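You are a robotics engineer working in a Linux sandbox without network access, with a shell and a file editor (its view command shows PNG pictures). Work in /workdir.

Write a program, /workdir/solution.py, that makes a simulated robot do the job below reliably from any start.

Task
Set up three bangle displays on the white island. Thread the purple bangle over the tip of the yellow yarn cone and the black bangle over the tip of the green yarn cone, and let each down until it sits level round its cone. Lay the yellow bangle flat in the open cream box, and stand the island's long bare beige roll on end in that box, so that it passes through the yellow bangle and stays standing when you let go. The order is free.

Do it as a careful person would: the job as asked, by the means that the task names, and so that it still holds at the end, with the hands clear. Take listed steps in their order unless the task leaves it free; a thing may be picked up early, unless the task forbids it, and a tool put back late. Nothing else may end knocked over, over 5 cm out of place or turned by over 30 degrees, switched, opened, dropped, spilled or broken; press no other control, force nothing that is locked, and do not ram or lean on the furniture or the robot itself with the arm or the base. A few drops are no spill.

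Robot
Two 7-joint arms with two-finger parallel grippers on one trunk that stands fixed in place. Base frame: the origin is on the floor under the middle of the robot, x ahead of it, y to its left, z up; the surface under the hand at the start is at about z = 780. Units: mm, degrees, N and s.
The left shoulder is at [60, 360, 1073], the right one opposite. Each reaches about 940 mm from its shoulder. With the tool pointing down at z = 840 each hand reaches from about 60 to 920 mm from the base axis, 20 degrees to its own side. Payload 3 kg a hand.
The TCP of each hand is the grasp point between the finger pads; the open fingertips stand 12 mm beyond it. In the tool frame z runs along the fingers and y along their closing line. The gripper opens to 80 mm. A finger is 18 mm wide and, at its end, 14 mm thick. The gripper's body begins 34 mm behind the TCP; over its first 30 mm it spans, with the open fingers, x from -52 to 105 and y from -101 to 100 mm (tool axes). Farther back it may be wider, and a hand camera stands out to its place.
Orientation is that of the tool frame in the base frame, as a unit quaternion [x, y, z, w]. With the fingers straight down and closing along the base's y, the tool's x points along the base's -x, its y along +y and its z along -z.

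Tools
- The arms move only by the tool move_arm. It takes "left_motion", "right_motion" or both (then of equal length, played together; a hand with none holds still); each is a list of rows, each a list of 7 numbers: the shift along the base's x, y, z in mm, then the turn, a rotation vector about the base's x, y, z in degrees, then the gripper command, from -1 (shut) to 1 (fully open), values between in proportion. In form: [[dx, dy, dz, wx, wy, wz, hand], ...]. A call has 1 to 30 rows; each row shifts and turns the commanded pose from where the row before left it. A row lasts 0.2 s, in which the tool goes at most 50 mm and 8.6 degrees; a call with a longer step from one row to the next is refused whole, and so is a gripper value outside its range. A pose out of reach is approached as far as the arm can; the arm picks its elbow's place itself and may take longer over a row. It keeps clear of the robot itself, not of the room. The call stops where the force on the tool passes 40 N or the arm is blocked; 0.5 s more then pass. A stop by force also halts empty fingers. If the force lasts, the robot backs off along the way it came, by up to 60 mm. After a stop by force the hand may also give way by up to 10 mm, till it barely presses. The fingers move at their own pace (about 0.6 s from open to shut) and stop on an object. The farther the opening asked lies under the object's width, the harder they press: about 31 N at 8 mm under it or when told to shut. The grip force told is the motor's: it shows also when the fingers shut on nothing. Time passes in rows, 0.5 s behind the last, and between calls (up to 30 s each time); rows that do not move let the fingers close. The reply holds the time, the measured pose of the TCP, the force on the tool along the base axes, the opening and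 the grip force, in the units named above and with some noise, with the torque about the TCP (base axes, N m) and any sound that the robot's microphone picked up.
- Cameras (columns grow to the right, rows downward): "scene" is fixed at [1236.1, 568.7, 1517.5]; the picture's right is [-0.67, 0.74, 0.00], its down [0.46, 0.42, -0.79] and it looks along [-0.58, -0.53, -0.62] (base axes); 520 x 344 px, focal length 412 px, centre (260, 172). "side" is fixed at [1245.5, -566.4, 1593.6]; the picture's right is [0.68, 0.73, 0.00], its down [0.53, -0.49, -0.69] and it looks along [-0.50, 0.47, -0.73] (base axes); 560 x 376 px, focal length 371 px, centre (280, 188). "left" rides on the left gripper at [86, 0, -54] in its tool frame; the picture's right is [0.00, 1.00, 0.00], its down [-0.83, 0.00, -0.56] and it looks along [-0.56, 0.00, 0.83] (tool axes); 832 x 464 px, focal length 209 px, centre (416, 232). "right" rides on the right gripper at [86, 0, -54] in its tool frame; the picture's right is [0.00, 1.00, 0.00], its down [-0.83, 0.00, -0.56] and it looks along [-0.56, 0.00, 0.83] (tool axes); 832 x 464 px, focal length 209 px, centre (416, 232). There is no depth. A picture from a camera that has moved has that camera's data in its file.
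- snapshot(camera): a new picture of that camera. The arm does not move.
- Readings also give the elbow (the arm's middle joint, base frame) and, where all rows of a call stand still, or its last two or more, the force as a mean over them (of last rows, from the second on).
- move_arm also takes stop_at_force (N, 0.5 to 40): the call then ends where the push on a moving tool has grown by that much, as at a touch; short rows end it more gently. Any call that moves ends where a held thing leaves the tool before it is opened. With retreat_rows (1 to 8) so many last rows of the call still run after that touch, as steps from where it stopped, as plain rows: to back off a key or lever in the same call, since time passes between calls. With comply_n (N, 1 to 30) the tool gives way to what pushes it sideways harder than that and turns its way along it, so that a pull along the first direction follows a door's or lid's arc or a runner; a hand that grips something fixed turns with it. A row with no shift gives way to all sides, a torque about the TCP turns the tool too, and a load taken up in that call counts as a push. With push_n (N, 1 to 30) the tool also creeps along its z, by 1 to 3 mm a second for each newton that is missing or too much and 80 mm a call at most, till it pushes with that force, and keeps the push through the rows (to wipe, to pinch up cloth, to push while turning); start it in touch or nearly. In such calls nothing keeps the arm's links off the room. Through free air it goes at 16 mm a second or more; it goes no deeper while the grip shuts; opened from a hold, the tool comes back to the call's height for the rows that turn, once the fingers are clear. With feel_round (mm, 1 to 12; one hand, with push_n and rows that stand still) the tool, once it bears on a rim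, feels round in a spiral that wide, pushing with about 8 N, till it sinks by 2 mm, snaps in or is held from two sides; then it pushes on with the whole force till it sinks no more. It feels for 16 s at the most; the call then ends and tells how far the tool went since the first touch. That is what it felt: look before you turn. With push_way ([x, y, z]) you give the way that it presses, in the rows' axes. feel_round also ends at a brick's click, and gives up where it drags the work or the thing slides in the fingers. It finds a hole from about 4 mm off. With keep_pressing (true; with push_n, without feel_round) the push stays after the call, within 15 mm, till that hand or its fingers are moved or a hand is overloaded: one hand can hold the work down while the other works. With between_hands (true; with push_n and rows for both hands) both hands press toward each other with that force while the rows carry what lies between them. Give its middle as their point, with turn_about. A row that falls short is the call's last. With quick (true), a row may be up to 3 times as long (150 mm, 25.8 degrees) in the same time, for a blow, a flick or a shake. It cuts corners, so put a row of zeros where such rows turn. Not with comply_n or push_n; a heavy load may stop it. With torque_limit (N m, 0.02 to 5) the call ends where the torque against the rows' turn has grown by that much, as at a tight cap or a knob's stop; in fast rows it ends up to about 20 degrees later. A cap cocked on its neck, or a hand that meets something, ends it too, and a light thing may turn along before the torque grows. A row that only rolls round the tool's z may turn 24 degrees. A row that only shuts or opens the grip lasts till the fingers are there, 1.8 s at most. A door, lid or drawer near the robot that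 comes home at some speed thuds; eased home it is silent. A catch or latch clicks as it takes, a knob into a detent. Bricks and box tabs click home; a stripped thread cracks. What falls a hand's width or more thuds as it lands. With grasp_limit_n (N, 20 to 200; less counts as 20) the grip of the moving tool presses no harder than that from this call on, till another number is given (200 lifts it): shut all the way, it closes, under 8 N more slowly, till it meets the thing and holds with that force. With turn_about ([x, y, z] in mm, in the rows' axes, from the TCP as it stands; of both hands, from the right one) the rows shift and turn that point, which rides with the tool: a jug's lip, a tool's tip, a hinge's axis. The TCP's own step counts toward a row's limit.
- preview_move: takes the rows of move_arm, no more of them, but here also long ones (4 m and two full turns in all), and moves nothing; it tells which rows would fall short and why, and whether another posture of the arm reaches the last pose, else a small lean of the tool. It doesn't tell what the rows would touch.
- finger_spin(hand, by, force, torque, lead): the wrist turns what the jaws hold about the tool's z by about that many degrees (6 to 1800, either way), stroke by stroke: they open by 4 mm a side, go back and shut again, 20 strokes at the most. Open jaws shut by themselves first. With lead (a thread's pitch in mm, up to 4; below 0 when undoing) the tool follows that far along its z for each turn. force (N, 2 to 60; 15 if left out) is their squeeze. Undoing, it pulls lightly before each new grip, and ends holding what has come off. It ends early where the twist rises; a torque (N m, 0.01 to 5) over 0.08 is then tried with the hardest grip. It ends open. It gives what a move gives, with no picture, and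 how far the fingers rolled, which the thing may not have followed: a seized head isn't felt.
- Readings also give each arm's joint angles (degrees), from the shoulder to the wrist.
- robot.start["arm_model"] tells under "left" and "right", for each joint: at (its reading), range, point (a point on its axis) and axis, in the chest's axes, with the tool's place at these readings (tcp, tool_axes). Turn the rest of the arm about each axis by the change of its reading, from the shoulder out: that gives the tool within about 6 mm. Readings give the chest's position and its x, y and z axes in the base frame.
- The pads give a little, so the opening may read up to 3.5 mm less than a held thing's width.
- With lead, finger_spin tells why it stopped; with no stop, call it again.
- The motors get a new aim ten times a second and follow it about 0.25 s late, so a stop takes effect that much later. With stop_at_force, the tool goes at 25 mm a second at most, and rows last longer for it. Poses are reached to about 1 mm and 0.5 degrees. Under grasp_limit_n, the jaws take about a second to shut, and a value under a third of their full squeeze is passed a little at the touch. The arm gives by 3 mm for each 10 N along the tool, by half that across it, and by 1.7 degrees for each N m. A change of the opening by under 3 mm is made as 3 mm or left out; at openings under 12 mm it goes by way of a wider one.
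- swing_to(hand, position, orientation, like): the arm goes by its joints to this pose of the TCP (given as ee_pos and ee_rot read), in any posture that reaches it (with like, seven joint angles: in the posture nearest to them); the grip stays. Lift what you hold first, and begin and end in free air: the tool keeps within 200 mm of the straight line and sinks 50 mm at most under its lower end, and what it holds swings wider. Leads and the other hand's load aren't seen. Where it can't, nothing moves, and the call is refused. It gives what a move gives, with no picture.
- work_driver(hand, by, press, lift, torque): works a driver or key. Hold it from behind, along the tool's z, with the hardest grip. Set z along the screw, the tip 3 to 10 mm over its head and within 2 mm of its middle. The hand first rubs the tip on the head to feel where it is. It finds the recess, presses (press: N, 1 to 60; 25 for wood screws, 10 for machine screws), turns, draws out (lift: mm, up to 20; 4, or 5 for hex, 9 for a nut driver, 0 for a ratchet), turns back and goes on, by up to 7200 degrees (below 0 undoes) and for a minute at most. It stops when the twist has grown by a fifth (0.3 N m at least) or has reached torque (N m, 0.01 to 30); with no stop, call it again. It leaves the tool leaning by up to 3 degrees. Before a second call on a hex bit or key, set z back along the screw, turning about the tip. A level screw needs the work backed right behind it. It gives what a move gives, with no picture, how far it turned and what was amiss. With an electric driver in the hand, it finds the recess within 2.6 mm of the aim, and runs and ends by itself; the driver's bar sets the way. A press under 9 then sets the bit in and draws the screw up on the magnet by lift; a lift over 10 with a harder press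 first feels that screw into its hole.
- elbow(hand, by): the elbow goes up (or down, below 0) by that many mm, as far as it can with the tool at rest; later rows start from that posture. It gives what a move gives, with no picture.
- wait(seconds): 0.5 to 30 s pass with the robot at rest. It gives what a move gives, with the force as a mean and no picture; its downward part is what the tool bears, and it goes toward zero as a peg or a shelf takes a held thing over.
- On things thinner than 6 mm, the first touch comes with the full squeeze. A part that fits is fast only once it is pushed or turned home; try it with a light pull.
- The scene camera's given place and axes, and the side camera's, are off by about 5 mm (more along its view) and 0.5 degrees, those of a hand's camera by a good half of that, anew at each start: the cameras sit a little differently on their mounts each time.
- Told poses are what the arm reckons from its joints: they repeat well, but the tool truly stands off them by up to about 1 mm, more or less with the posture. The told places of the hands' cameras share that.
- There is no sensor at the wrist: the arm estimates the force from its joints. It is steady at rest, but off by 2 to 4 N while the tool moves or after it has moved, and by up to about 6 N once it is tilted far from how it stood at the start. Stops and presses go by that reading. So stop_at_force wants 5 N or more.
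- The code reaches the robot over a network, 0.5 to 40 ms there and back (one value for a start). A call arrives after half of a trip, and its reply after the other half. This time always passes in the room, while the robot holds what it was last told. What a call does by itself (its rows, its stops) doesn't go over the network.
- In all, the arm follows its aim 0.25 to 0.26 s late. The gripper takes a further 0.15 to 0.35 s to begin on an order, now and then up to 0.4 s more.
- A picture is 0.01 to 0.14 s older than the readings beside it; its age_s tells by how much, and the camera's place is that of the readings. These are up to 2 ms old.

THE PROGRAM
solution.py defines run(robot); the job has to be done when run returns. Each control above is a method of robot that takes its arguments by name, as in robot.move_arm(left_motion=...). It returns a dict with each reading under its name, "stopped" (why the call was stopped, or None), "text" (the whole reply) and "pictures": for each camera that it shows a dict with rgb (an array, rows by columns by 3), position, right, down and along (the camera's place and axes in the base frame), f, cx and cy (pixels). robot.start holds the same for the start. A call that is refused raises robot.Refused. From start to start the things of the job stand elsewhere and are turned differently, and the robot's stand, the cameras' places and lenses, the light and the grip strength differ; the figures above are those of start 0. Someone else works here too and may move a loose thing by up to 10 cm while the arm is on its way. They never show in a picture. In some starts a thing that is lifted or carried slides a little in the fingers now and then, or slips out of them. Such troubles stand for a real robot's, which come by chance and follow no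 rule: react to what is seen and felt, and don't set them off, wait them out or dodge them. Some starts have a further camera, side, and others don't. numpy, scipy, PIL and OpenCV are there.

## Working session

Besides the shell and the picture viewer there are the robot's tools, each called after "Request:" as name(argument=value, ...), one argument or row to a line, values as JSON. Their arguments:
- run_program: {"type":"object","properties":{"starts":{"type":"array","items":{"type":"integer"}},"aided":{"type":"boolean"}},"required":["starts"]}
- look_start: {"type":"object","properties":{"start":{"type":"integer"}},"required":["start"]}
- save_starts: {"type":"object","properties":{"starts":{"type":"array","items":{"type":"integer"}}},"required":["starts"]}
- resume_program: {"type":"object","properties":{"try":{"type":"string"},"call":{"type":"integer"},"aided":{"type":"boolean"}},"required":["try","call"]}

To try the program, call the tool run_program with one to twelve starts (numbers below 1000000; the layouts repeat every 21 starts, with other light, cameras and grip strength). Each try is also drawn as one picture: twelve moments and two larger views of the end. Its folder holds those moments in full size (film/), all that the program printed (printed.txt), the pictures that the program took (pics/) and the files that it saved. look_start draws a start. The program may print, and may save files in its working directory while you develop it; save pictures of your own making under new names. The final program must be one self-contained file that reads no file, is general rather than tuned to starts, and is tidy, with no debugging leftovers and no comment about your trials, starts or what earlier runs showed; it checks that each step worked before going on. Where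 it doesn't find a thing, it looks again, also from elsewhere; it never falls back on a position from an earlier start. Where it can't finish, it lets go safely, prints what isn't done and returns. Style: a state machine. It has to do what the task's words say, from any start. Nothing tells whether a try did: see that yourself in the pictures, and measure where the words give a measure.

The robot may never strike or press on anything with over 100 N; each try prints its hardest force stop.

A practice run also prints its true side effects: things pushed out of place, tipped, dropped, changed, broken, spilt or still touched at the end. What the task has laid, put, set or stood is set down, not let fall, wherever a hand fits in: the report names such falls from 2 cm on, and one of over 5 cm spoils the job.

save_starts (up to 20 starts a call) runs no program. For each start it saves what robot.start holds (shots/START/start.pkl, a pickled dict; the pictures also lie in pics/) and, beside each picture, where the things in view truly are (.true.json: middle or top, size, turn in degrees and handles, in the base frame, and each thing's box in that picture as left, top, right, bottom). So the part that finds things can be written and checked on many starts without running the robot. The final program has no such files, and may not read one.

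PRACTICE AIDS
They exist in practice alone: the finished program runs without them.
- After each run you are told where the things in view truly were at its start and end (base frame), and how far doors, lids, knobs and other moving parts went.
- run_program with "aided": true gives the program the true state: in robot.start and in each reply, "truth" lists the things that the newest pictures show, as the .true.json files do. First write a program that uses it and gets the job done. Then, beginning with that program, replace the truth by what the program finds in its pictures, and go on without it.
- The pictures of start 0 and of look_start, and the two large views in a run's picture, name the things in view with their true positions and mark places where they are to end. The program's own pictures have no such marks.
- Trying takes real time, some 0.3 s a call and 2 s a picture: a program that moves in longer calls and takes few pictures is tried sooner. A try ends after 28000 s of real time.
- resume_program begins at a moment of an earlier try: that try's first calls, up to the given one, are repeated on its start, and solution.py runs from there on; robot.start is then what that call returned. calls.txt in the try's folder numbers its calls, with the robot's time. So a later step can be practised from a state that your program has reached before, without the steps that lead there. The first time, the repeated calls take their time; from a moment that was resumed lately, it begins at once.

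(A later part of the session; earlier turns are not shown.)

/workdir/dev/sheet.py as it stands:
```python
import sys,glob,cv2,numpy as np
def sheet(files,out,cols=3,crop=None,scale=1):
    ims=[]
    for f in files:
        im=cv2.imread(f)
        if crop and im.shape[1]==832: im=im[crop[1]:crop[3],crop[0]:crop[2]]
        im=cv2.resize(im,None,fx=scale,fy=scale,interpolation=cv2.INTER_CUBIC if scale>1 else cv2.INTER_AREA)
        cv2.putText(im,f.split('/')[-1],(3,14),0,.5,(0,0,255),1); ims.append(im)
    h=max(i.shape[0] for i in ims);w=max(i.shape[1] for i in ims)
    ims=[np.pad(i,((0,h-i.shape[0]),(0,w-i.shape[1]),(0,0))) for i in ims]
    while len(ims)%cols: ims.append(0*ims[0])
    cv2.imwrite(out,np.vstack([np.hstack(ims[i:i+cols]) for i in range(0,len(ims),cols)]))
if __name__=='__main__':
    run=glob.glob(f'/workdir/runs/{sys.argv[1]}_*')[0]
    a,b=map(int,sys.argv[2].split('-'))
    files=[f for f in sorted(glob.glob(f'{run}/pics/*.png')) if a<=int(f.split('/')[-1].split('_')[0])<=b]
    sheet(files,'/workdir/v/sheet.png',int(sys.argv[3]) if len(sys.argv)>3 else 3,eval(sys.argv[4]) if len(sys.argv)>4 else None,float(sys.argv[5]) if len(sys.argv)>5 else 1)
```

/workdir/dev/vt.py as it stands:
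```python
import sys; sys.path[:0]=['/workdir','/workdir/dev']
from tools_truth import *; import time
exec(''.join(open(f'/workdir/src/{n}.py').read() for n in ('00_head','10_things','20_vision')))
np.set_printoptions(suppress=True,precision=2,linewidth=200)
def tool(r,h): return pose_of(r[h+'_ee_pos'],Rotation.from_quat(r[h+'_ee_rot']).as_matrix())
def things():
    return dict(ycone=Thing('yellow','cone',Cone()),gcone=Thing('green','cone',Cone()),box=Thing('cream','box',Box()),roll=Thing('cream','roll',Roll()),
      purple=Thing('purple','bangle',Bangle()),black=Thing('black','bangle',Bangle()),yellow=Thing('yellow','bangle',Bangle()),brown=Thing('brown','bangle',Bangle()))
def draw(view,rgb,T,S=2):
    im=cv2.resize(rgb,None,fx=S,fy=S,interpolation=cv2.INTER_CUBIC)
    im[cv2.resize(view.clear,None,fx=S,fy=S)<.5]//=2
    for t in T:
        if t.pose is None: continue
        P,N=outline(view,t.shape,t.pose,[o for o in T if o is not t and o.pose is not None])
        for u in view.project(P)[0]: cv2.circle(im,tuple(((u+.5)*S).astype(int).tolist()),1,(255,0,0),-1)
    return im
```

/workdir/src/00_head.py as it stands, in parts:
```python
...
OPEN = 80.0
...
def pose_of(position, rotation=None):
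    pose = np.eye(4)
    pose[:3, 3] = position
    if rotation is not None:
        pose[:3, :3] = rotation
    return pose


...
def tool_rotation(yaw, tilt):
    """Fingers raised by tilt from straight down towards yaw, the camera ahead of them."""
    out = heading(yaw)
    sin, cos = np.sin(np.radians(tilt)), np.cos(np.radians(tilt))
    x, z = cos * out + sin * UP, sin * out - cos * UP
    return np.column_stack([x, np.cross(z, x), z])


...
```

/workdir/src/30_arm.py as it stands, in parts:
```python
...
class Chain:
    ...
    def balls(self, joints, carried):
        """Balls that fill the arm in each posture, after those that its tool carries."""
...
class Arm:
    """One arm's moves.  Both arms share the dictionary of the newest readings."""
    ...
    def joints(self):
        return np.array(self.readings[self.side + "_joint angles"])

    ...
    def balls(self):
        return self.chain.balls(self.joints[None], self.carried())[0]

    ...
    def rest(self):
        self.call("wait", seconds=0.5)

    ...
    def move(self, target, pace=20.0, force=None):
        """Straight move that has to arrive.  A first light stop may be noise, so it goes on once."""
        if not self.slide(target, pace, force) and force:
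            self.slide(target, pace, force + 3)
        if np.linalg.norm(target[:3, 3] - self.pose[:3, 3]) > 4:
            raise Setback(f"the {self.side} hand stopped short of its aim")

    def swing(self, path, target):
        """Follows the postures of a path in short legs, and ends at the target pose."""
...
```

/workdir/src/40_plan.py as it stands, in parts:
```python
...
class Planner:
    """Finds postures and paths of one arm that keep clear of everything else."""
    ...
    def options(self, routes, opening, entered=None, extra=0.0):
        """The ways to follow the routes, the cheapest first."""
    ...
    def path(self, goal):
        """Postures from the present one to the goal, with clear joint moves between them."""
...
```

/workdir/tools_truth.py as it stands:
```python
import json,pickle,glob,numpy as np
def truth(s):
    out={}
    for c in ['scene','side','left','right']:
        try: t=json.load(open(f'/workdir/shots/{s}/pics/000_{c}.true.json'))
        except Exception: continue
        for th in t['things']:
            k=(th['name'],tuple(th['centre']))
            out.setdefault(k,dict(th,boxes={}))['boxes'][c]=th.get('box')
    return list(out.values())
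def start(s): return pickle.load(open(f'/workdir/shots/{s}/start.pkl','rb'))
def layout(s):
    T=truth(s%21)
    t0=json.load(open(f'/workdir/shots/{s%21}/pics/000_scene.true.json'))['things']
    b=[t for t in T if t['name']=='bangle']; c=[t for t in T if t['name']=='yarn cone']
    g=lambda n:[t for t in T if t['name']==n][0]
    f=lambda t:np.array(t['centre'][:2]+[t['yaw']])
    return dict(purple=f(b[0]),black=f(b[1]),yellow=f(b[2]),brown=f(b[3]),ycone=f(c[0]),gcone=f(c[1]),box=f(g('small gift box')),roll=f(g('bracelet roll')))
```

View /workdir/start0/pics/000_scene.png

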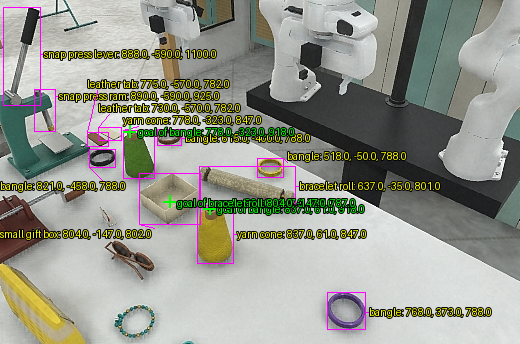

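```bash
cd /workdir; cat solution.py; python3 /tmp/f.py; ls runs/005_start0/pics runs/006_start0/pics runs/007_start105/pics | tr '\n' ' '; python3 -c "
from tools_truth import *
np.set_printoptions(suppress=True,precision=0,linewidth=250)
for s in range(21):
    L=layout(s); print(s,' '.join(f'{k}={v[0]:.0f},{v[1]:.0f}'+(f',{v[2]:.0f}' if k in ('box','roll') else '') for k,v in L.items()))
"
```

```text
import numpy as np, pickle, time
from scipy.spatial.transform import Rotation as Rot
def unit(v):
    v=np.asarray(v,float); return v/np.linalg.norm(v,axis=-1,keepdims=True)
def tool_frame(yaw,tilt,flip=False):
    y,t=np.radians([yaw,tilt])
    z=np.array([np.sin(t)*np.cos(y),np.sin(t)*np.sin(y),-np.cos(t)])
    x=np.array([np.cos(t)*np.cos(y),np.cos(t)*np.sin(y),np.sin(t)])*(-1 if flip else 1)
    return np.column_stack([x,np.cross(z,x),z])
class Kin:
    def __init__(s,m,chest):
        s.q0=np.radians(m['at']); s.lim=np.radians(m['range']); s.pt=np.array(m['point'])+chest; s.ax=unit(m['axis'])
        s.tcp=np.array(m['tcp'])+chest; s.R0=Rot.from_matrix(np.array(m['tool_axes']).T).as_matrix()
        s.K=np.array([np.cross(np.eye(3),a) for a in s.ax]); s.K2=s.K@s.K
    def fk(s,q):
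        q=np.atleast_2d(q); n=len(q); R=np.broadcast_to(np.eye(3),(n,3,3)); t=np.zeros((n,3))
        P=np.empty((n,7,3)); A=np.empty((n,7,3)); d=q-s.q0
        for j in range(7):
            P[:,j]=R@s.pt[j]+t; A[:,j]=R@s.ax[j]
            Rj=np.eye(3)+np.sin(d[:,j])[:,None,None]*s.K[j]+(1-np.cos(d[:,j]))[:,None,None]*s.K2[j]
            R=R@Rj; t=P[:,j]-R@s.pt[j]
        return R@s.tcp+t,R@s.R0,P,A
    def ik(s,p,R,q,iters=60,margin=5):
        q=np.array(np.atleast_2d(q),float); lo=s.lim[:,0]+np.radians(margin); hi=s.lim[:,1]-np.radians(margin)
        mid=(lo+hi)/2; half=(hi-lo)/2
        for it in range(iters):
            pp,RR,P,A=s.fk(q)
            e=np.concatenate([p-pp,200*Rot.from_matrix(R@RR.transpose(0,2,1)).as_rotvec()],1)
            J=np.concatenate([np.cross(A,pp[:,None]-P),200*A],2).transpose(0,2,1)
            Ji=J.transpose(0,2,1)@np.linalg.inv(J@J.transpose(0,2,1)+100*np.eye(6))
            g=-0.3*((q-mid)/half)**5*(it<iters-10)
            dq=(Ji@(e-(J@g[...,None])[...,0])[...,None])[...,0]+g
            dq*=np.minimum(1,0.4/np.abs(dq).max(1,keepdims=True).clip(1e-9))
            q=np.clip(q+dq,lo,hi)
        return q,np.linalg.norm(e,axis=1)
class Hand:
    def __init__(s,robot,name):
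        s.robot=robot; s.n=name; s.r=robot.start; s.g=1.0
        s.kin=Kin(robot.start['arm_model'][name],np.array(robot.start['chest position'])) if 'arm_model' in robot.start else None
    @property
    def p(s): return np.array(s.r[s.n+'_ee_pos'])
    @property
    def R(s): return Rot.from_quat(s.r[s.n+'_ee_rot']).as_matrix()
    @property
    def q(s): return np.radians(s.r[s.n+'_joint angles'])
    def show(s,tag):
        r=s.r;n=s.n;print(tag,r['t'],r[n+'_ee_pos'],'F',r[n+'_ft_force'],'w',r[n+'_gripper_width'],r[n+'_finger_force'],r[n+'_joint angles'],r['stopped'],[ (k,v) for k,v in r.items() if 'sound' in k])
    def swing(s,p,R):
        rng=np.random.default_rng(0); seeds=np.tile(s.q,(40,1)); seeds[1:,4:]=rng.uniform(s.kin.lim[4:,0],s.kin.lim[4:,1],(39,3))
        q,e=s.kin.ik(np.array(p,float),R,seeds)
        c=np.abs(q-s.q)[:,:4].sum(1)+0.2*np.abs(q-s.q)[:,4:].sum(1)+100*(e>1); q=q[c.argmin()]
        s.r=s.robot.swing_to(hand=s.n,position=list(map(float,p)),orientation=Rot.from_matrix(R).as_quat().tolist(),like=np.degrees(q).tolist())
        s.show('swing')
    def move(s,p,R=None,step=15,tag='move',**kw):
        R=s.R if R is None else R
        d=np.array(p,float)-s.p; w=np.degrees(Rot.from_matrix(R@s.R.T).as_rotvec())
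        n=int(min(30,max(1,np.ceil(np.linalg.norm(d)/step),np.ceil(np.linalg.norm(w)/5))))
        s.r=s.robot.move_arm(**{s.n+'_motion':[[*(d/n),*(w/n),s.g]]*n},**kw); s.show(tag)
    def grip(s,w,**kw):
        s.g=w/40-1
        s.r=s.robot.move_arm(**{s.n+'_motion':[[0,0,0,0,0,0,s.g]]*5},**kw); s.show('grip')
    def hover(s,low,high,R):
        k=s.kin; rng=np.random.default_rng(0); n=60
        seeds=np.tile(k.q0,(n,1)); seeds[:,4:]=rng.uniform(k.lim[4:,0],k.lim[4:,1],(n,3)); seeds[:,1]=.7; seeds[:,2]=rng.uniform(-.5,.5,n)
        q,e=k.ik(np.array(low,float),R,seeds); q2,e2=k.ik(np.array(high,float),R,q,25)
        m=lambda q:np.degrees(np.minimum(q-k.lim[:,0],k.lim[:,1]-q).min(1))
        sc=np.minimum(np.minimum(m(q),m(q2)),25)-100*(e+e2>2)-3*np.abs(q2-s.q).sum(1)-5*np.abs(q2[:,2]); i=sc.argmax()
        print('plan',np.degrees(q[i]).round(),np.degrees(q2[i]).round())
        s.r=s.robot.swing_to(hand=s.n,position=list(map(float,high)),orientation=Rot.from_matrix(R).as_quat().tolist(),like=np.degrees(q2[i]).tolist())
        s.show('hover')
def fwd(yaw): return np.array([np.cos(np.radians(yaw)),np.sin(np.radians(yaw)),0])
def run(robot):
    hs=[Hand(robot,'left'),Hand(robot,'right')]
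    log=[dict(cam=c,pic=p,read={k:v for k,v in robot.start.items() if k!='pictures'}) for c,p in robot.start['pictures'].items()]
    def snap(c,r):
        s=robot.snapshot(camera=c); log.append(dict(cam=c,pic=s['pictures'][c],read=r))
    for h,sg in zip(hs,(1,-1)):
        h.move([520,sg*300,1250],step=40)
    for x,y,yaw in ((790,430,15),(720,140,-20)):
        for h,sg in zip(hs,(1,-1)):
            p=np.array([x,sg*y,1250.]); h.hover(p,p,tool_frame(sg*yaw,34)); snap(h.n,h.r)
    pickle.dump(log,open('log.pkl','wb'))
[-0.42 -1.1  -3.41] [array([ 85.9,   0.2, -53.8]), array([ 86.16,  -0.13, -53.81]), array([ 85.97,   0.27, -54.31])]
(array([[313.65, 318.87],
       [516.87, 318.42]]), array([91.56, 91.51]))
[ 0.21  0.31 -3.11] [array([ 85.5,   0.6, -54. ]), array([ 86.76,  -0.65, -53.99]), array([ 87.01,  -0.11, -53.56])]
(array([[314.81, 321.6 ],
       [518.07, 321.31]]), array([91.6 , 91.44]))
ycone [1.07 0.77] [np.float64(0.86), np.float64(0.12), np.float64(0.1), np.float64(0.13)] 0.35
gcone [ 2.09 -0.83] [np.float64(0.84)] 0.19
box [1.38 0.6 ] [np.float64(0.97), np.float64(0.08), np.float64(0.1), np.float64(0.07)] 0.28
roll [0.4  0.29] [np.float64(0.95), np.float64(0.13), np.float64(0.08), np.float64(0.02)] 0.45
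purple [1.32 2.79] [np.float64(0.74), np.float64(0.11), np.float64(0.12)] 0.21
black [ 1.27 -0.25] [np.float64(0.83), np.float64(0.25), np.float64(0.2), np.float64(0.16)] 0.26
yellow [320.67 111.52] [np.float64(0.78), np.float64(0.93), np.float64(0.12), np.float64(0.09)] 0.27
brown [ 0.77 -0.68] [np.float64(0.78), np.float64(0.32), np.float64(0.1), np.float64(0.11)] 0.28
0.3830721378326416
runs/005_start0/pics: 000_left.json 000_left.png 000_right.json 000_right.png 000_scene.json 000_scene.png 000_side.json 000_side.png 005_left.json 005_left.png 007_left.json 007_left.png 009_left.json 009_left.png 012_left.json 012_left.png 014_left.json 014_left.png 018_left.json 018_left.png 019_right.json 019_right.png 022_left.json 022_left.png 023_right.json 023_right.png 025_left.json 025_left.png 026_right.json 026_right.png 028_left.json 028_left.png 029_right.json 029_right.png 032_left.json 032_left.png 033_right.json 033_right.png 035_left.json 035_left.png  runs/006_start0/pics: 000_left.json 000_left.png 000_right.json 000_right.png 000_scene.json 000_scene.png 000_side.json 000_side.png 004_right.json 004_right.png 007_right.json 007_right.png 010_right.json 010_right.png 012_right.json 012_right.png 014_right.json 014_right.png 017_right.json 017_right.png 019_right.json 019_right.png 022_right.json 022_right.png 024_right.json 024_right.png 029_right.json 029_right.png 033_right.json 033_right.png 036_right.json 036_right.png 038_right.json 038_right.png 041_right.json 041_right.png 043_right.json 043_right.png 046_right.json 046_right.png 048_right.json 048_right.png 052_right.json 052_right.png 054_right.json 054_right.png 058_right.json 058_right.png 060_right.json 060_right.png 063_right.json 063_right.png 065_right.json 065_right.png 068_right.json 068_right.png 070_left.json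 070_left.png 072_right.json 072_right.png 073_left.json 073_left.png 076_right.json 076_right.png 077_left.json 077_left.png 079_right.json 079_right.png 081_right.json 081_right.png 082_left.json 082_left.png  runs/007_start105/pics: 000_left.json 000_left.png 000_right.json 000_right.png 000_scene.json 000_scene.png 000_side.json 000_side.png 005_left.json 005_left.png 007_right.json 007_right.png 010_left.json 010_left.png 012_right.json 012_right.png 0 purple=768,373 black=821,-458 yellow=518,-50 brown=615,-400 ycone=837,61 gcone=778,-323 box=804,-147,91 roll=637,-35,107
1 purple=879,341 black=914,-408 yellow=789,135 brown=628,-400 ycone=859,-2 gcone=711,-244 box=717,-43,-21 roll=519,-148,65
2 purple=644,268 black=748,-354 yellow=696,90 brown=538,-400 ycone=915,216 gcone=742,-197 box=635,-55,-90 roll=517,-141,-102
3 purple=680,394 black=608,-545 yellow=731,207 brown=529,-400 ycone=668,95 gcone=759,-84 box=781,43,95 roll=509,-100,-90
4 purple=668,462 black=858,-336 yellow=645,147 brown=570,-350 ycone=833,14 gcone=662,-153 box=692,-15,104 roll=550,-50,-90
5 purple=804,259 black=735,-445 yellow=506,290 brown=580,-359 ycone=788,-8 gcone=856,-113 box=660,-66,11 roll=507,-56,-75
6 purple=684,309 black=790,-428 yellow=654,129 brown=490,-400 ycone=780,194 gcone=920,-412 box=671,-208,-28 roll=573,-16,175
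7 purple=684,97 black=661,-305 yellow=612,210 brown=585,-450 ycone=802,-144 gcone=861,-428 box=852,11,-9 roll=565,-150,-90
8 purple=834,393 black=618,-304 yellow=710,318 brown=546,-400 ycone=873,238 gcone=816,-308 box=809,52,-165 roll=522,-194,91
9 purple=719,230 black=627,-202 yellow=525,345 brown=580,-310 ycone=839,223 gcone=682,-379 box=789,-6,159 roll=540,18,-141
10 purple=665,466 black=526,-487 yellow=673,192 brown=529,-350 ycone=635,315 gcone=739,-425 box=651,20,-23 roll=698,-142,-2
11 purple=842,312 black=638,-128 yellow=542,287 brown=580,-430 ycone=709,173 gcone=924,-425 box=571,-273,173 roll=471,-228,-90
12 purple=667,330 black=875,-374 yellow=501,35 brown=621,-450 ycone=861,149 gcone=845,-536 box=855,-184,10 roll=571,-183,100
13 purple=780,336 black=773,-119 yellow=492,313 brown=530,-350 ycone=635,288 gcone=659,-144 box=676,17,-169 roll=479,106,85
14 purple=765,252 black=586,-156 yellow=510,113 brown=511,-350 ycone=906,338 gcone=834,-302 box=774,-49,-144 roll=475,-100,-94
15 purple=679,195 black=654,-257 yellow=644,412 brown=530,-297 ycone=817,254 gcone=918,-315 box=795,93,-1 roll=446,109,-71
16 purple=654,241 black=834,-221 yellow=552,129 brown=490,-300 ycone=942,298 gcone=663,-292 box=736,76,-1 roll=470,0,-90
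17 purple=887,384 black=752,-402 yellow=735,99 brown=610,-350 ycone=866,197 gcone=715,-207 box=837,-139,-171 roll=607,-156,96
18 purple=796,176 black=868,-428 yellow=634,279 brown=580,-444 ycone=871,-40 gcone=660,-249 box=723,-28,7 roll=497,-245,-81
19 purple=521,456 black=652,-331 yellow=499,250 brown=501,-350 ycone=766,322 gcone=864,-137 box=697,-30,142 roll=561,-230,-177
20 purple=750,201 black=642,-262 yellow=542,348 brown=523,-400 ycone=874,255 gcone=788,-214 box=662,-143,-171 roll=521,46,-77
```

View /workdir/v/fit.png

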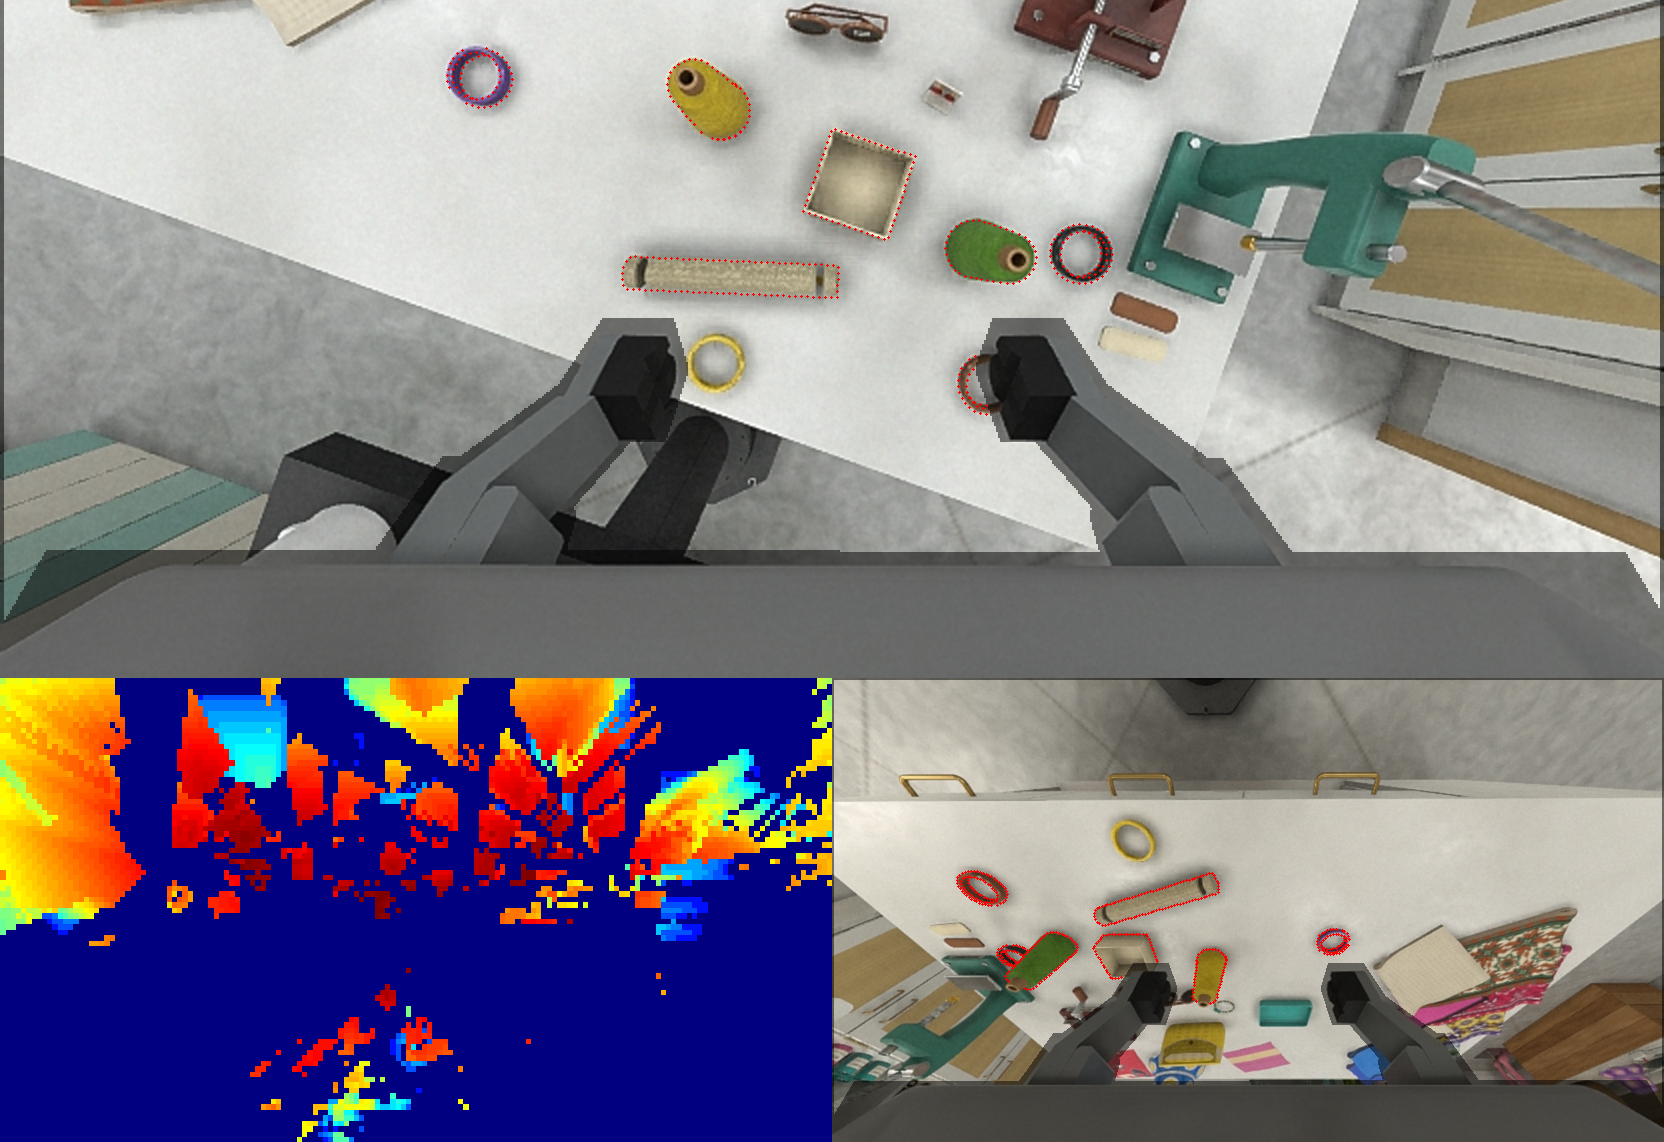

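```bash
cd /workdir; python3 dev/sheet.py 006 4-43 4 '(200,100,632,464)' 0.9; head -60 runs/006_start0/printed.txt | cut -c1-170
```

```text
swing 1.6 [519.7, 420.5, 1150.1] F [-0.3, 0.9, 0.5] w 80.0 0.1 [9.7, -17.8, -15.3, 125.4, -4.9, 72.1, -3.4] None []
plan [  -8.   55.   -8.   89.  -61.   -8. -117.] [ -30.   39.   21.   98.  -61.    9. -130.]
hover 5.5 [817.4, -457.0, 938.3] F [-0.8, -1.1, 1.0] w 80.0 0.0 [-29.9, 39.3, 21.0, 97.7, -61.0, 9.1, -130.5] None []
   snap [('bangl', [821.0, -458.0, 788.0], 0)]
move 7.7 [792.2, -450.8, 827.0] F [0.1, -2.0, 2.0] w 80.0 0.0 [-12.1, 48.1, -3.4, 92.7, -83.5, -5.0, -98.2] None []
move 9.4 [792.7, -450.9, 797.0] F [0.2, -0.9, 1.5] w 80.0 0.0 [-9.1, 53.1, -7.3, 85.7, -99.1, -6.9, -79.8] None []
   snap [('bangl', [821.0, -458.0, 788.0], 0)]
move 11.1 [817.6, -454.9, 797.0] F [0.8, -0.5, 1.2] w 80.0 0.1 [-14.0, 55.2, -0.5, 85.3, -78.5, -3.1, -104.5] None []
   snap [('bangl', [821.0, -458.0, 788.0], 0)]
grip 12.9 [817.4, -455.2, 796.3] F [1.0, -1.0, 0.1] w 73.5 30.9 [-13.8, 55.3, -0.7, 85.3, -78.5, -3.0, -104.1] None []
   snap [('bangl', [822.0, -456.0, 788.0], 0)]
move 15.9 [817.4, -457.5, 962.8] F [0.8, -1.0, 1.0] w 73.5 30.7 [-31.9, 37.0, 23.9, 98.7, -57.7, 11.2, -133.6] None []
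   snap [('bangl', [822.0, -458.0, 955.0], 0)]
plan [ -14.   40.   10.  105.  -65.   -7. -132.] [ -39.   36.   39.  109.  -67.    8. -139.]
hover 17.2 [774.1, -323.5, 959.9] F [-0.7, -0.6, 2.0] w 73.5 30.3 [-38.0, 35.9, 38.3, 108.6, -66.3, 7.5, -139.2] None []
   snap [('bangl', [779.0, -322.0, 952.0], 0), ('yarn ', [779.0, -312.0, 847.0], 0)]
move 20.6 [774.0, -323.4, 914.3] F [-0.5, -1.0, 1.9] w 73.5 30.4 [-31.5, 39.4, 29.9, 105.9, -74.1, 3.3, -130.8] stopped in row 13 (right hand): the force on the tool chan
   snap [('bangl', [779.0, -322.0, 906.0], 0), ('yarn ', [779.0, -312.0, 847.0], 0)]
grip 22.6 [774.0, -323.5, 914.3] F [-0.6, -1.1, 1.8] w 80.0 0.0 [-31.5, 39.5, 29.9, 105.9, -74.1, 3.4, -130.9] None []
   snap [('bangl', [778.0, -323.0, 895.0], 39), ('yarn ', [779.0, -312.0, 847.0], 0)]
move 24.7 [744.7, -328.4, 913.9] F [-0.7, -0.4, 2.3] w 80.0 0.0 [-28.5, 34.5, 23.9, 110.2, -82.7, -1.2, -120.0] None []
   snap [('bangl', [778.0, -323.0, 895.0], 39), ('yarn ', [779.0, -312.0, 847.0], 0)]
move 26.7 [744.6, -329.2, 1013.8] F [0.0, -0.9, 1.5] w 80.0 0.1 [-49.5, 27.8, 49.8, 116.9, -55.1, 9.5, -148.4] None []
plan [  1.  33.  31. 124. -33.  31.  37.] [-12.  13.  47. 125. -13.  47.  23.]
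hover 31.5 [517.7, -49.6, 958.0] F [0.7, -0.3, 0.0] w 80.0 0.0 [-9.9, 12.6, 44.8, 124.8, -12.2, 46.5, 22.5] None []
grip 33.6 [517.8, -49.7, 958.1] F [0.7, 0.1, -0.5] w 14.4 0.0 [-9.8, 12.7, 44.8, 124.6, -12.3, 47.0, 22.6] None []
   snap [('bangl', [518.0, -50.0, 788.0], 0)]
move 36.2 [520.0, -48.0, 827.4] F [0.4, -1.0, 0.5] w 14.4 0.1 [-1.0, 29.7, 33.8, 124.5, -29.7, 33.9, 34.8] None []
move 38.0 [519.6, -48.5, 796.8] F [-0.6, -1.4, 0.2] w 14.4 0.0 [1.5, 33.5, 30.5, 123.5, -32.9, 31.1, 36.5] None []
   snap [('bangl', [518.0, -50.0, 788.0], 0)]
grip 44.3 [519.6, -48.4, 796.4] F [-0.5, -1.4, 0.1] w 34.8 0.0 [1.5, 33.5, 30.4, 123.5, -33.0, 31.1, 36.5] None []
   snap [('bangl', [517.0, -49.0, 788.0], 0)]
move 47.1 [519.3, -49.6, 957.7] F [0.0, -1.2, 0.0] w 35.0 0.0 [-8.6, 12.7, 43.5, 124.5, -12.0, 46.8, 22.4] None []
   snap [('bangl', [517.0, -50.0, 949.0], 0)]
plan [  7.  64.  15.  60. -16.  58.  22.] [  7.  52.  16.  59. -13.  71.  21.]
hover 49.8 [803.9, -146.7, 949.0] F [-1.8, -0.4, -1.0] w 34.8 0.1 [6.4, 52.0, 16.7, 58.7, -13.8, 71.1, 21.4] None []
   snap [('bangl', [802.0, -146.0, 941.0], 0), ('small', [804.0, -147.0, 802.0], 0)]
move 51.7 [804.1, -147.1, 851.6] F [-0.4, -0.9, -0.3] w 35.0 0.0 [6.9, 58.5, 15.1, 61.5, -14.6, 61.7, 21.8] None []
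   snap [('bangl', [802.0, -147.0, 843.0], 0), ('small', [804.0, -147.0, 802.0], 0)]
move 54.9 [804.6, -146.8, 800.1] F [0.5, -1.3, -0.2] w 35.0 0.0 [7.6, 63.7, 14.1, 59.7, -14.8, 58.2, 22.1] stopped in row 12 (right hand): the force on the tool changed b
   snap [('bangl', [803.0, -146.0, 792.0], 0), ('small', [804.0, -147.0, 802.0], 0)]
grip 57.0 [804.1, -147.1, 800.3] F [0.3, -1.6, 0.2] w 13.9 0.1 [7.6, 63.5, 14.1, 59.9, -14.7, 58.2, 22.1] None []
   snap [('bangl', [802.0, -146.0, 792.0], 0), ('small', [804.0, -147.0, 802.0], 0)]
move 59.8 [803.9, -147.0, 950.6] F [-0.7, -0.5, 0.0] w 13.9 0.0 [7.3, 51.6, 15.0, 58.9, -12.3, 70.9, 21.1] None []
grip 62.3 [803.8, -146.8, 950.5] F [-0.8, -0.5, -0.3] w 80.0 0.1 [7.3, 51.6, 15.0, 58.9, -12.3, 70.9, 21.1] None []
   snap [('bangl', [802.0, -146.0, 792.0], 0), ('small', [804.0, -147.0, 802.0], 0)]
plan [ 65.  51. -38.  96.  40.  47.  82.] [ 79.  43. -60.  94.  40.  66.  82.]
hover 65.3 [628.3, -6.4, 970.8] F [0.4, -0.8, -0.6] w 80.0 0.1 [77.9, 42.0, -57.9, 94.7, 38.5, 65.5, 83.0] None []
   snap [('brace', [637.0, -35.0, 801.0], 0)]
move 67.6 [628.4, -6.5, 841.7] F [-0.4, -0.9, 0.0] w 80.0 0.0 [72.7, 51.8, -48.9, 96.2, 46.5, 54.5, 78.9] None []
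move 69.7 [628.0, -6.2, 802.8] F [-0.7, -0.5, 0.0] w 80.0 0.1 [70.6, 55.1, -45.7, 95.3, 48.5, 51.4, 78.1] None []
   snap [('brace', [637.0, -35.0, 801.0], 0)]
grip 71.9 [628.2, -6.4, 802.7] F [-1.1, -0.5, 0.0] w 40.9 30.3 [70.3, 55.0, -45.5, 95.2, 48.6, 51.6, 77.9] None []
   snap [('brace', [637.0, -35.0, 801.0], 0)]
move 76.4 [627.9, -6.2, 1100.8] F [0.3, -0.4, -0.9] w 40.9 30.5 [78.1, 34.9, -62.1, 84.5, 30.9, 79.2, 87.5] None []
   snap [('brace', [637.0, -35.0, 1100.0], 0)]
wait 79.0 [627.9, -6.2, 1100.9] F [0.3, -0.3, -0.7] w 40.9 30.5 [78.2, 34.9, -62.2, 84.5, 30.9, 79.1, 87.5] None []
   snap [('brace', [637.0, -35.0, 1100.0], 0)]
plan [-14.  43.  30. 100. 152.  45.  -1.] [-17.  28.  36.  99. 152.  31.   7.]
hover 83.2 [803.8, -147.3, 1100.1] F [-1.4, -1.2, 1.9] w 40.9 30.6 [-15.9, 28.0, 34.4, 99.0, 152.3, 31.7, 8.5] None []
```

View /workdir/v/sheet.png

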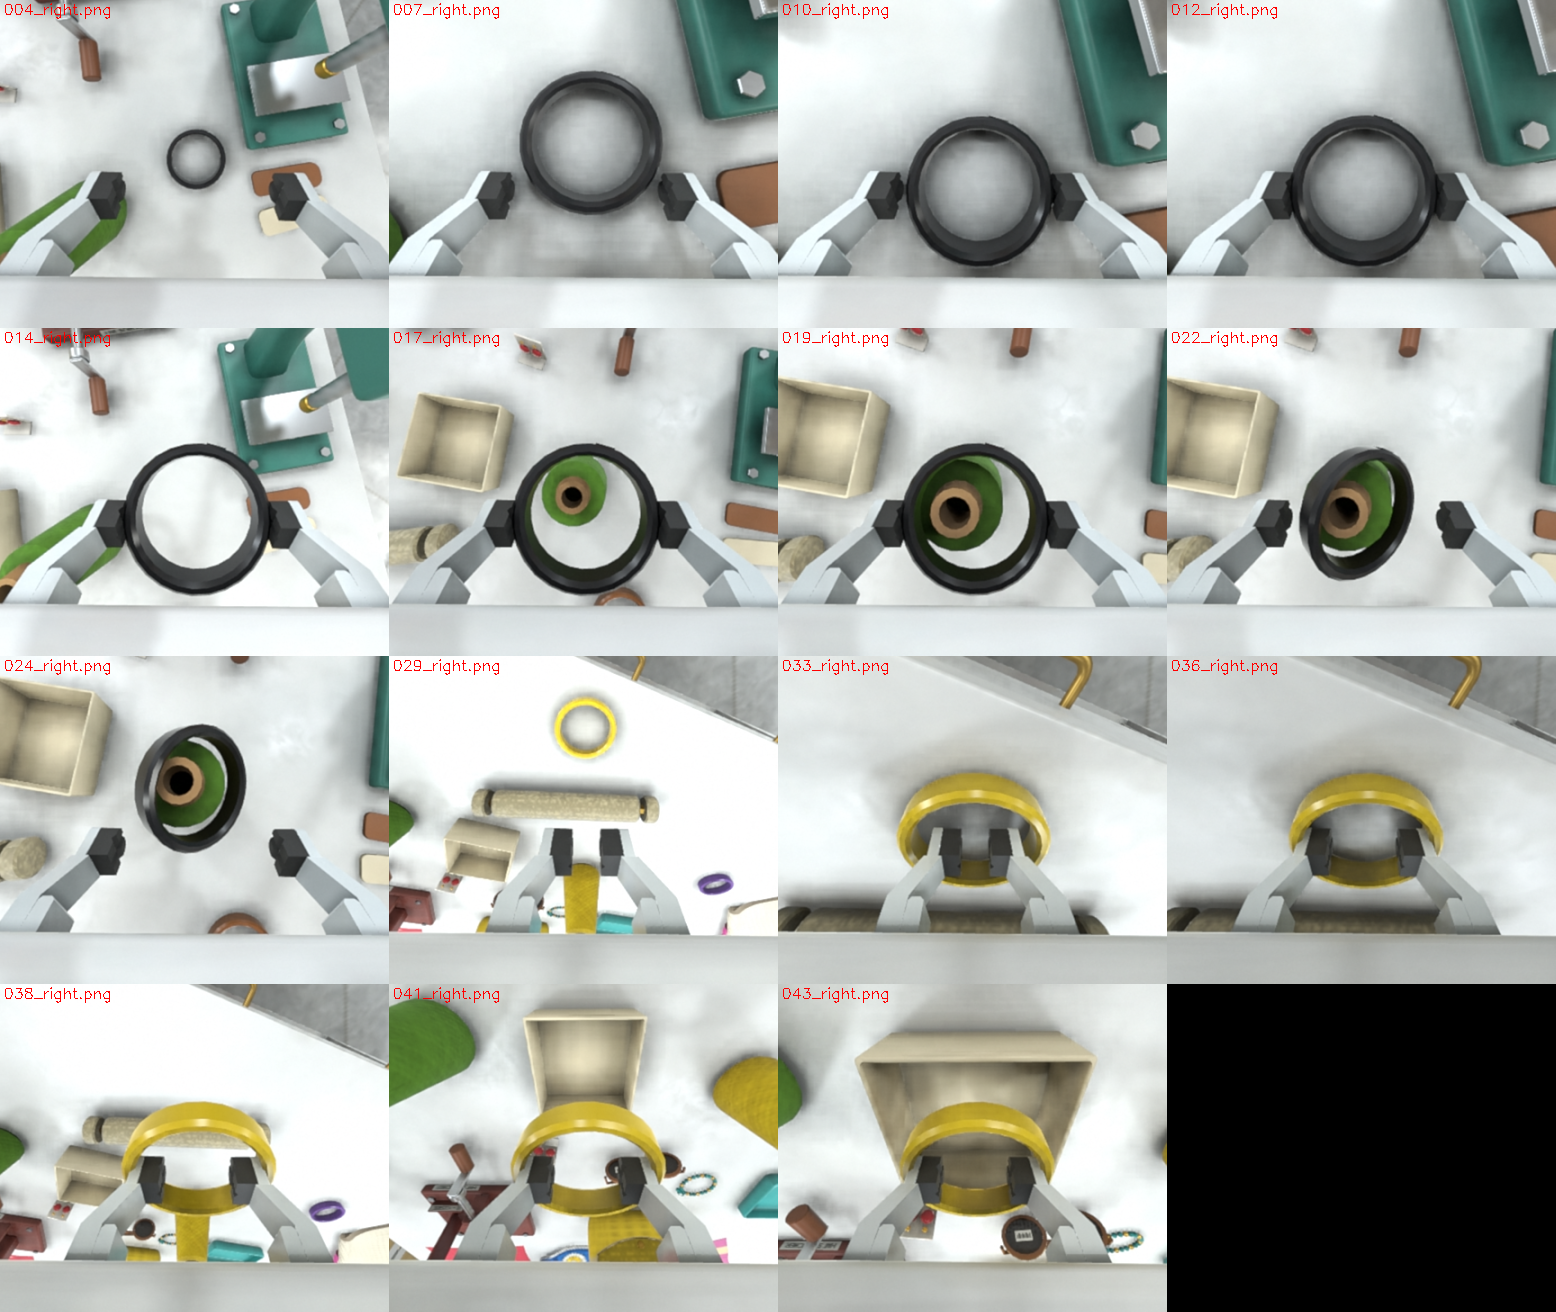

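```bash
cd /workdir; python3 -c "
from tools_truth import *
np.set_printoptions(suppress=True,precision=0,linewidth=250)
for t in truth(0): print(t['name'],t['centre'],t.get('size'),t.get('yaw'))
P=np.array([[*start(s)['left_ee_pos'],*start(s)['right_ee_pos']] for s in range(40)]); print(P.min(0),P.max(0))
print({k:np.array([start(s)[k] for s in range(40)]).std(0) for k in ('chest position','left_ee_rot')})
p=start(0)['pictures']['left']; print({k:v for k,v in p.items() if k!='rgb'})
print(sorted({(t['name'],tuple(t['size'])) for s in range(40) for t in truth(s) if t['name'] in('bangle','yarn cone','small gift box','bracelet roll','snap press lever','snap press')}))
"; cat runs/007_start105/calls.txt | cut -c1-150 | head -8; ls runs/007_start105 runs/007_start105/film
```

```text
bangle [768.0, 373.0, 788.0] [78.0, 78.0, 16.0] -121.0
yarn cone [837.0, 61.0, 847.0] [78.0, 78.0, 135.0] -102.0
bangle [821.0, -458.0, 788.0] [78.0, 78.0, 16.0] 64.0
yarn cone [778.0, -323.0, 847.0] [78.0, 78.0, 135.0] 38.0
bangle [518.0, -50.0, 788.0] [78.0, 78.0, 16.0] 95.0
small gift box [804.0, -147.0, 802.0] [110.0, 110.0, 45.0] 91.0
bracelet roll [637.0, -35.0, 801.0] [270.0, 42.0, 42.0] 107.0
bangle [615.0, -400.0, 788.0] [78.0, 78.0, 16.0] -90.0
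snap press lever [888.0, -590.0, 1100.0] None None
leather tab [730.0, -570.0, 782.0] [90.0, 32.0, 4.0] -84.0
snap press ram [890.0, -590.0, 925.0] None None
leather tab [775.0, -570.0, 782.0] [90.0, 32.0, 4.0] -90.0
[ 383.  104. 1057.  439. -346. 1056.] [ 669.  627. 1161.  682. -149. 1164.]
{'chest position': array([0., 0., 0.]), 'left_ee_rot': array([0., 0., 0., 0.])}
{'position': array([ 510.,  149., 1209.]), 'right': array([0., 1., 0.]), 'down': array([ 1., -0.,  1.]), 'along': array([ 1.,  0., -1.]), 'f': 209.0, 'cx': 416.0, 'cy': 232.0, 'age_s': 0.041}
1 1.6 s move_arm
2 3.1 s move_arm
3 7.9 s swing_to
4 8.0 s snapshot
5 12.8 s swing_to
6 12.8 s snapshot
7 15.0 s swing_to
8 15.0 s snapshot
runs/007_start105:
calls.txt
film
film.png
log.pkl
pics
printed.txt
solution.py

runs/007_start105/film:
00_0s.png
01_0s.png
02_8s.png
03_8s.png
04_8s.png
05_8s.png
06_15s.png
07_15s.png
08_15s.png
09_15s.png
10_16s.png
11_16s.pngTraceback (most recent call last):
  File "<string>", line 8, in <module>
    print(sorted({(t['name'],tuple(t['size'])) for s in range(40) for t in truth(s) if t['name'] in('bangle','yarn cone','small gift box','bracelet roll','snap press lever','snap press')}))
                                   ~^^^^^^^^
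KeyError: 'size'
```

```bash
cd /workdir; python3 -c "
from tools_truth import *
print(sorted({(t['name'],tuple(t.get('size',()))) for s in range(40) for t in truth(s)}))
print([t for t in truth(0) if 'lever' in t['name']])
print([t for t in truth(15) if 'lever' in t['name']])
for s in range(21): print(s,start(s)['left_ee_pos'],start(s)['right_ee_pos'],start(s)['left_ee_rot'])
np.set_printoptions(precision=5)
p=start(0)['pictures']['left']; print({k:v for k,v in p.items() if k!='rgb'})
"
```

```text
[('bangle', (78.0, 78.0, 16.0)), ('bracelet roll', (270.0, 42.0, 42.0)), ('earring holder', (40.0, 21.0, 40.0)), ('hat stretcher crank', ()), ('island bracelet drawer', ()), ('island shell drawer', ()), ('leather tab', (90.0, 32.0, 4.0)), ('small gift box', (110.0, 110.0, 45.0)), ('snap press lever', ()), ('snap press ram', ()), ('sunglasses', (128.0, 30.0, 48.0)), ('yarn cone', (78.0, 78.0, 135.0))]
[{'name': 'snap press lever', 'centre': [888.0, -590.0, 1100.0], 'handles': [[850.0, -590.0, 1159.0]], 'moves': 'turns', 'axis': [0.0, -1.0, 0.0], 'pivot': [955.0, -590.0, 996.0], 'now': -0.0, 'shut_open': [0.0, 48.0], 'box': [3, 7, 40, 105], 'boxes': {'scene': [3, 7, 40, 105], 'side': [42, 228, 161, 376], 'left': [0, 348, 67, 375], 'right': [275, 373, 298, 391]}}]
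[{'name': 'snap press lever', 'centre': [838.0, -440.0, 1100.0], 'handles': [[800.0, -440.0, 1159.0]], 'moves': 'turns', 'axis': [0.0, -1.0, 0.0], 'pivot': [905.0, -440.0, 996.0], 'now': -0.0, 'shut_open': [0.0, 48.0], 'box': [0, 102, 48, 265], 'boxes': {'scene': [0, 102, 48, 265], 'side': [85, 70, 118, 169], 'left': None, 'right': [94, 329, 244, 402]}}]
0 [596.4, 148.5, 1155.7] [592.9, -338.3, 1102.9] [0.003, 1.0, 0.002, 0.002]
1 [587.2, 254.1, 1125.3] [475.6, -203.8, 1078.4] [0.001, 1.0, 0.0, 0.0]
2 [613.2, 231.6, 1083.6] [546.0, -215.3, 1056.1] [0.0, 1.0, 0.0, 0.0]
3 [602.7, 216.2, 1157.9] [540.0, -212.3, 1055.9] [0.0, 1.0, 0.0, 0.0]
4 [571.6, 250.2, 1081.4] [545.6, -164.8, 1063.1] [0.0, 1.0, 0.0, 0.0]
5 [544.5, 173.8, 1124.9] [501.1, -249.9, 1123.6] [0.0, 1.0, 0.0, 0.0]
6 [560.5, 125.8, 1077.3] [544.6, -338.2, 1093.0] [0.0, 1.0, 0.0, 0.0]
7 [580.7, 217.3, 1081.1] [439.2, -299.0, 1089.3] [0.0, 1.0, 0.0, 0.001]
8 [498.2, 229.4, 1134.7] [584.0, -192.4, 1136.1] [-0.001, 1.0, -0.001, 0.0]
9 [619.2, 220.8, 1123.3] [556.5, -174.6, 1140.3] [0.0, 1.0, 0.0, 0.0]
10 [587.3, 214.2, 1145.0] [545.6, -283.6, 1098.5] [0.0, 1.0, 0.0, 0.0]
11 [483.4, 185.9, 1102.7] [511.3, -296.2, 1086.5] [0.0, 1.0, 0.0, 0.0]
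12 [569.5, 104.3, 1156.5] [595.8, -339.5, 1073.3] [0.0, 1.0, 0.0, 0.0]
13 [441.7, 322.7, 1141.4] [665.1, -158.4, 1059.5] [0.0, 1.0, 0.001, -0.001]
14 [540.5, 225.3, 1142.8] [473.5, -205.0, 1099.5] [0.0, 1.0, 0.0, 0.0]
15 [617.2, 280.7, 1069.6] [681.5, -148.8, 1108.5] [0.0, 1.0, 0.0, 0.0]
16 [641.2, 251.9, 1111.6] [531.4, -189.2, 1058.1] [0.001, 1.0, 0.0, 0.0]
17 [628.0, 178.7, 1104.6] [540.3, -215.8, 1095.4] [0.0, 1.0, 0.0, 0.0]
18 [657.6, 182.9, 1080.0] [516.6, -317.3, 1141.9] [0.0, 1.0, 0.0, 0.0]
19 [512.5, 249.1, 1095.1] [641.8, -167.5, 1071.9] [0.0, 1.0, 0.0, 0.001]
20 [621.8, 238.5, 1097.8] [616.3, -226.6, 1071.6] [0.0, 1.0, 0.0, 0.0]
{'position': array([ 510.1,  149.1, 1209.2]), 'right': array([0.005, 1.   , 0.004]), 'down': array([ 0.8253, -0.0064,  0.5647]), 'along': array([ 5.647e-01,  4.000e-04, -8.253e-01]), 'f': 209.0, 'cx': 416.0, 'cy': 232.0, 'age_s': 0.041}
```

```bash
cd /workdir; cat > dev/recorder.py <<'EOF'


# ---- development wrapper ----
import pickle as _pickle, traceback as _tb, time as _time
class _Recorder:
    def __init__(s, robot):
        s._r = robot; s.start = robot.start; s.Refused = robot.Refused
        s.log = [("start", {}, s._strip(robot.start))]
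    @staticmethod
    def _strip(r):
        r = dict(r); r["pictures"] = {c: {k: v for k, v in p.items() if k != "rgb"} for c, p in (r.get("pictures") or {}).items()}
        return r
    def __getattr__(s, name):
        def f(**kw):
            try: r = getattr(s._r, name)(**kw)
            except s.Refused as e:
                s.log.append((name, kw, str(e))); raise
            s.log.append((name, kw, s._strip(r)))
            return r
        return f
_run = run
def run(robot):
    rec = _Recorder(robot); t0 = _time.process_time()
    try: _run(rec)
    except Exception: print(_tb.format_exc()[-900:])
    finally: _pickle.dump(rec.log, open("log.pkl", "wb"))
EOF
cat > dev/survey_job.py <<'EOF'
def run(robot):
    readings = dict(robot.start)
    arms = [Arm(robot, side, readings) for side in ("left", "right")]
    random = np.random.default_rng(0)
    for arm in arms:
        arm.move(pose_of([520, arm.sign * 330, 1290], arm.pose[:3, :3]), 45)
    for arm, other in (arms, arms[::-1]):
        for x, y, yaw in ((800, 430, 15), (740, 130, -20), (520, 330, 0)):
            pose = pose_of([x, arm.sign * y, 1290], tool_rotation(arm.sign * yaw, 34))
            planner = Planner(arm, [], None, other.balls(), random)
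            option = planner.options([[pose]], OPEN)[0]
            arm.swing(planner.path(option.joints[0]), pose)
            arm.rest()
            robot.snapshot(camera=arm.side)
    for camera in ("scene", "side"):
        if camera in robot.start["pictures"]:
            robot.snapshot(camera=camera)
EOF
cat src/00_head.py src/10_things.py src/20_vision.py src/30_arm.py src/40_plan.py dev/survey_job.py dev/recorder.py > solution.py; python3 -c "import solution"
```

```text
(no output)
```

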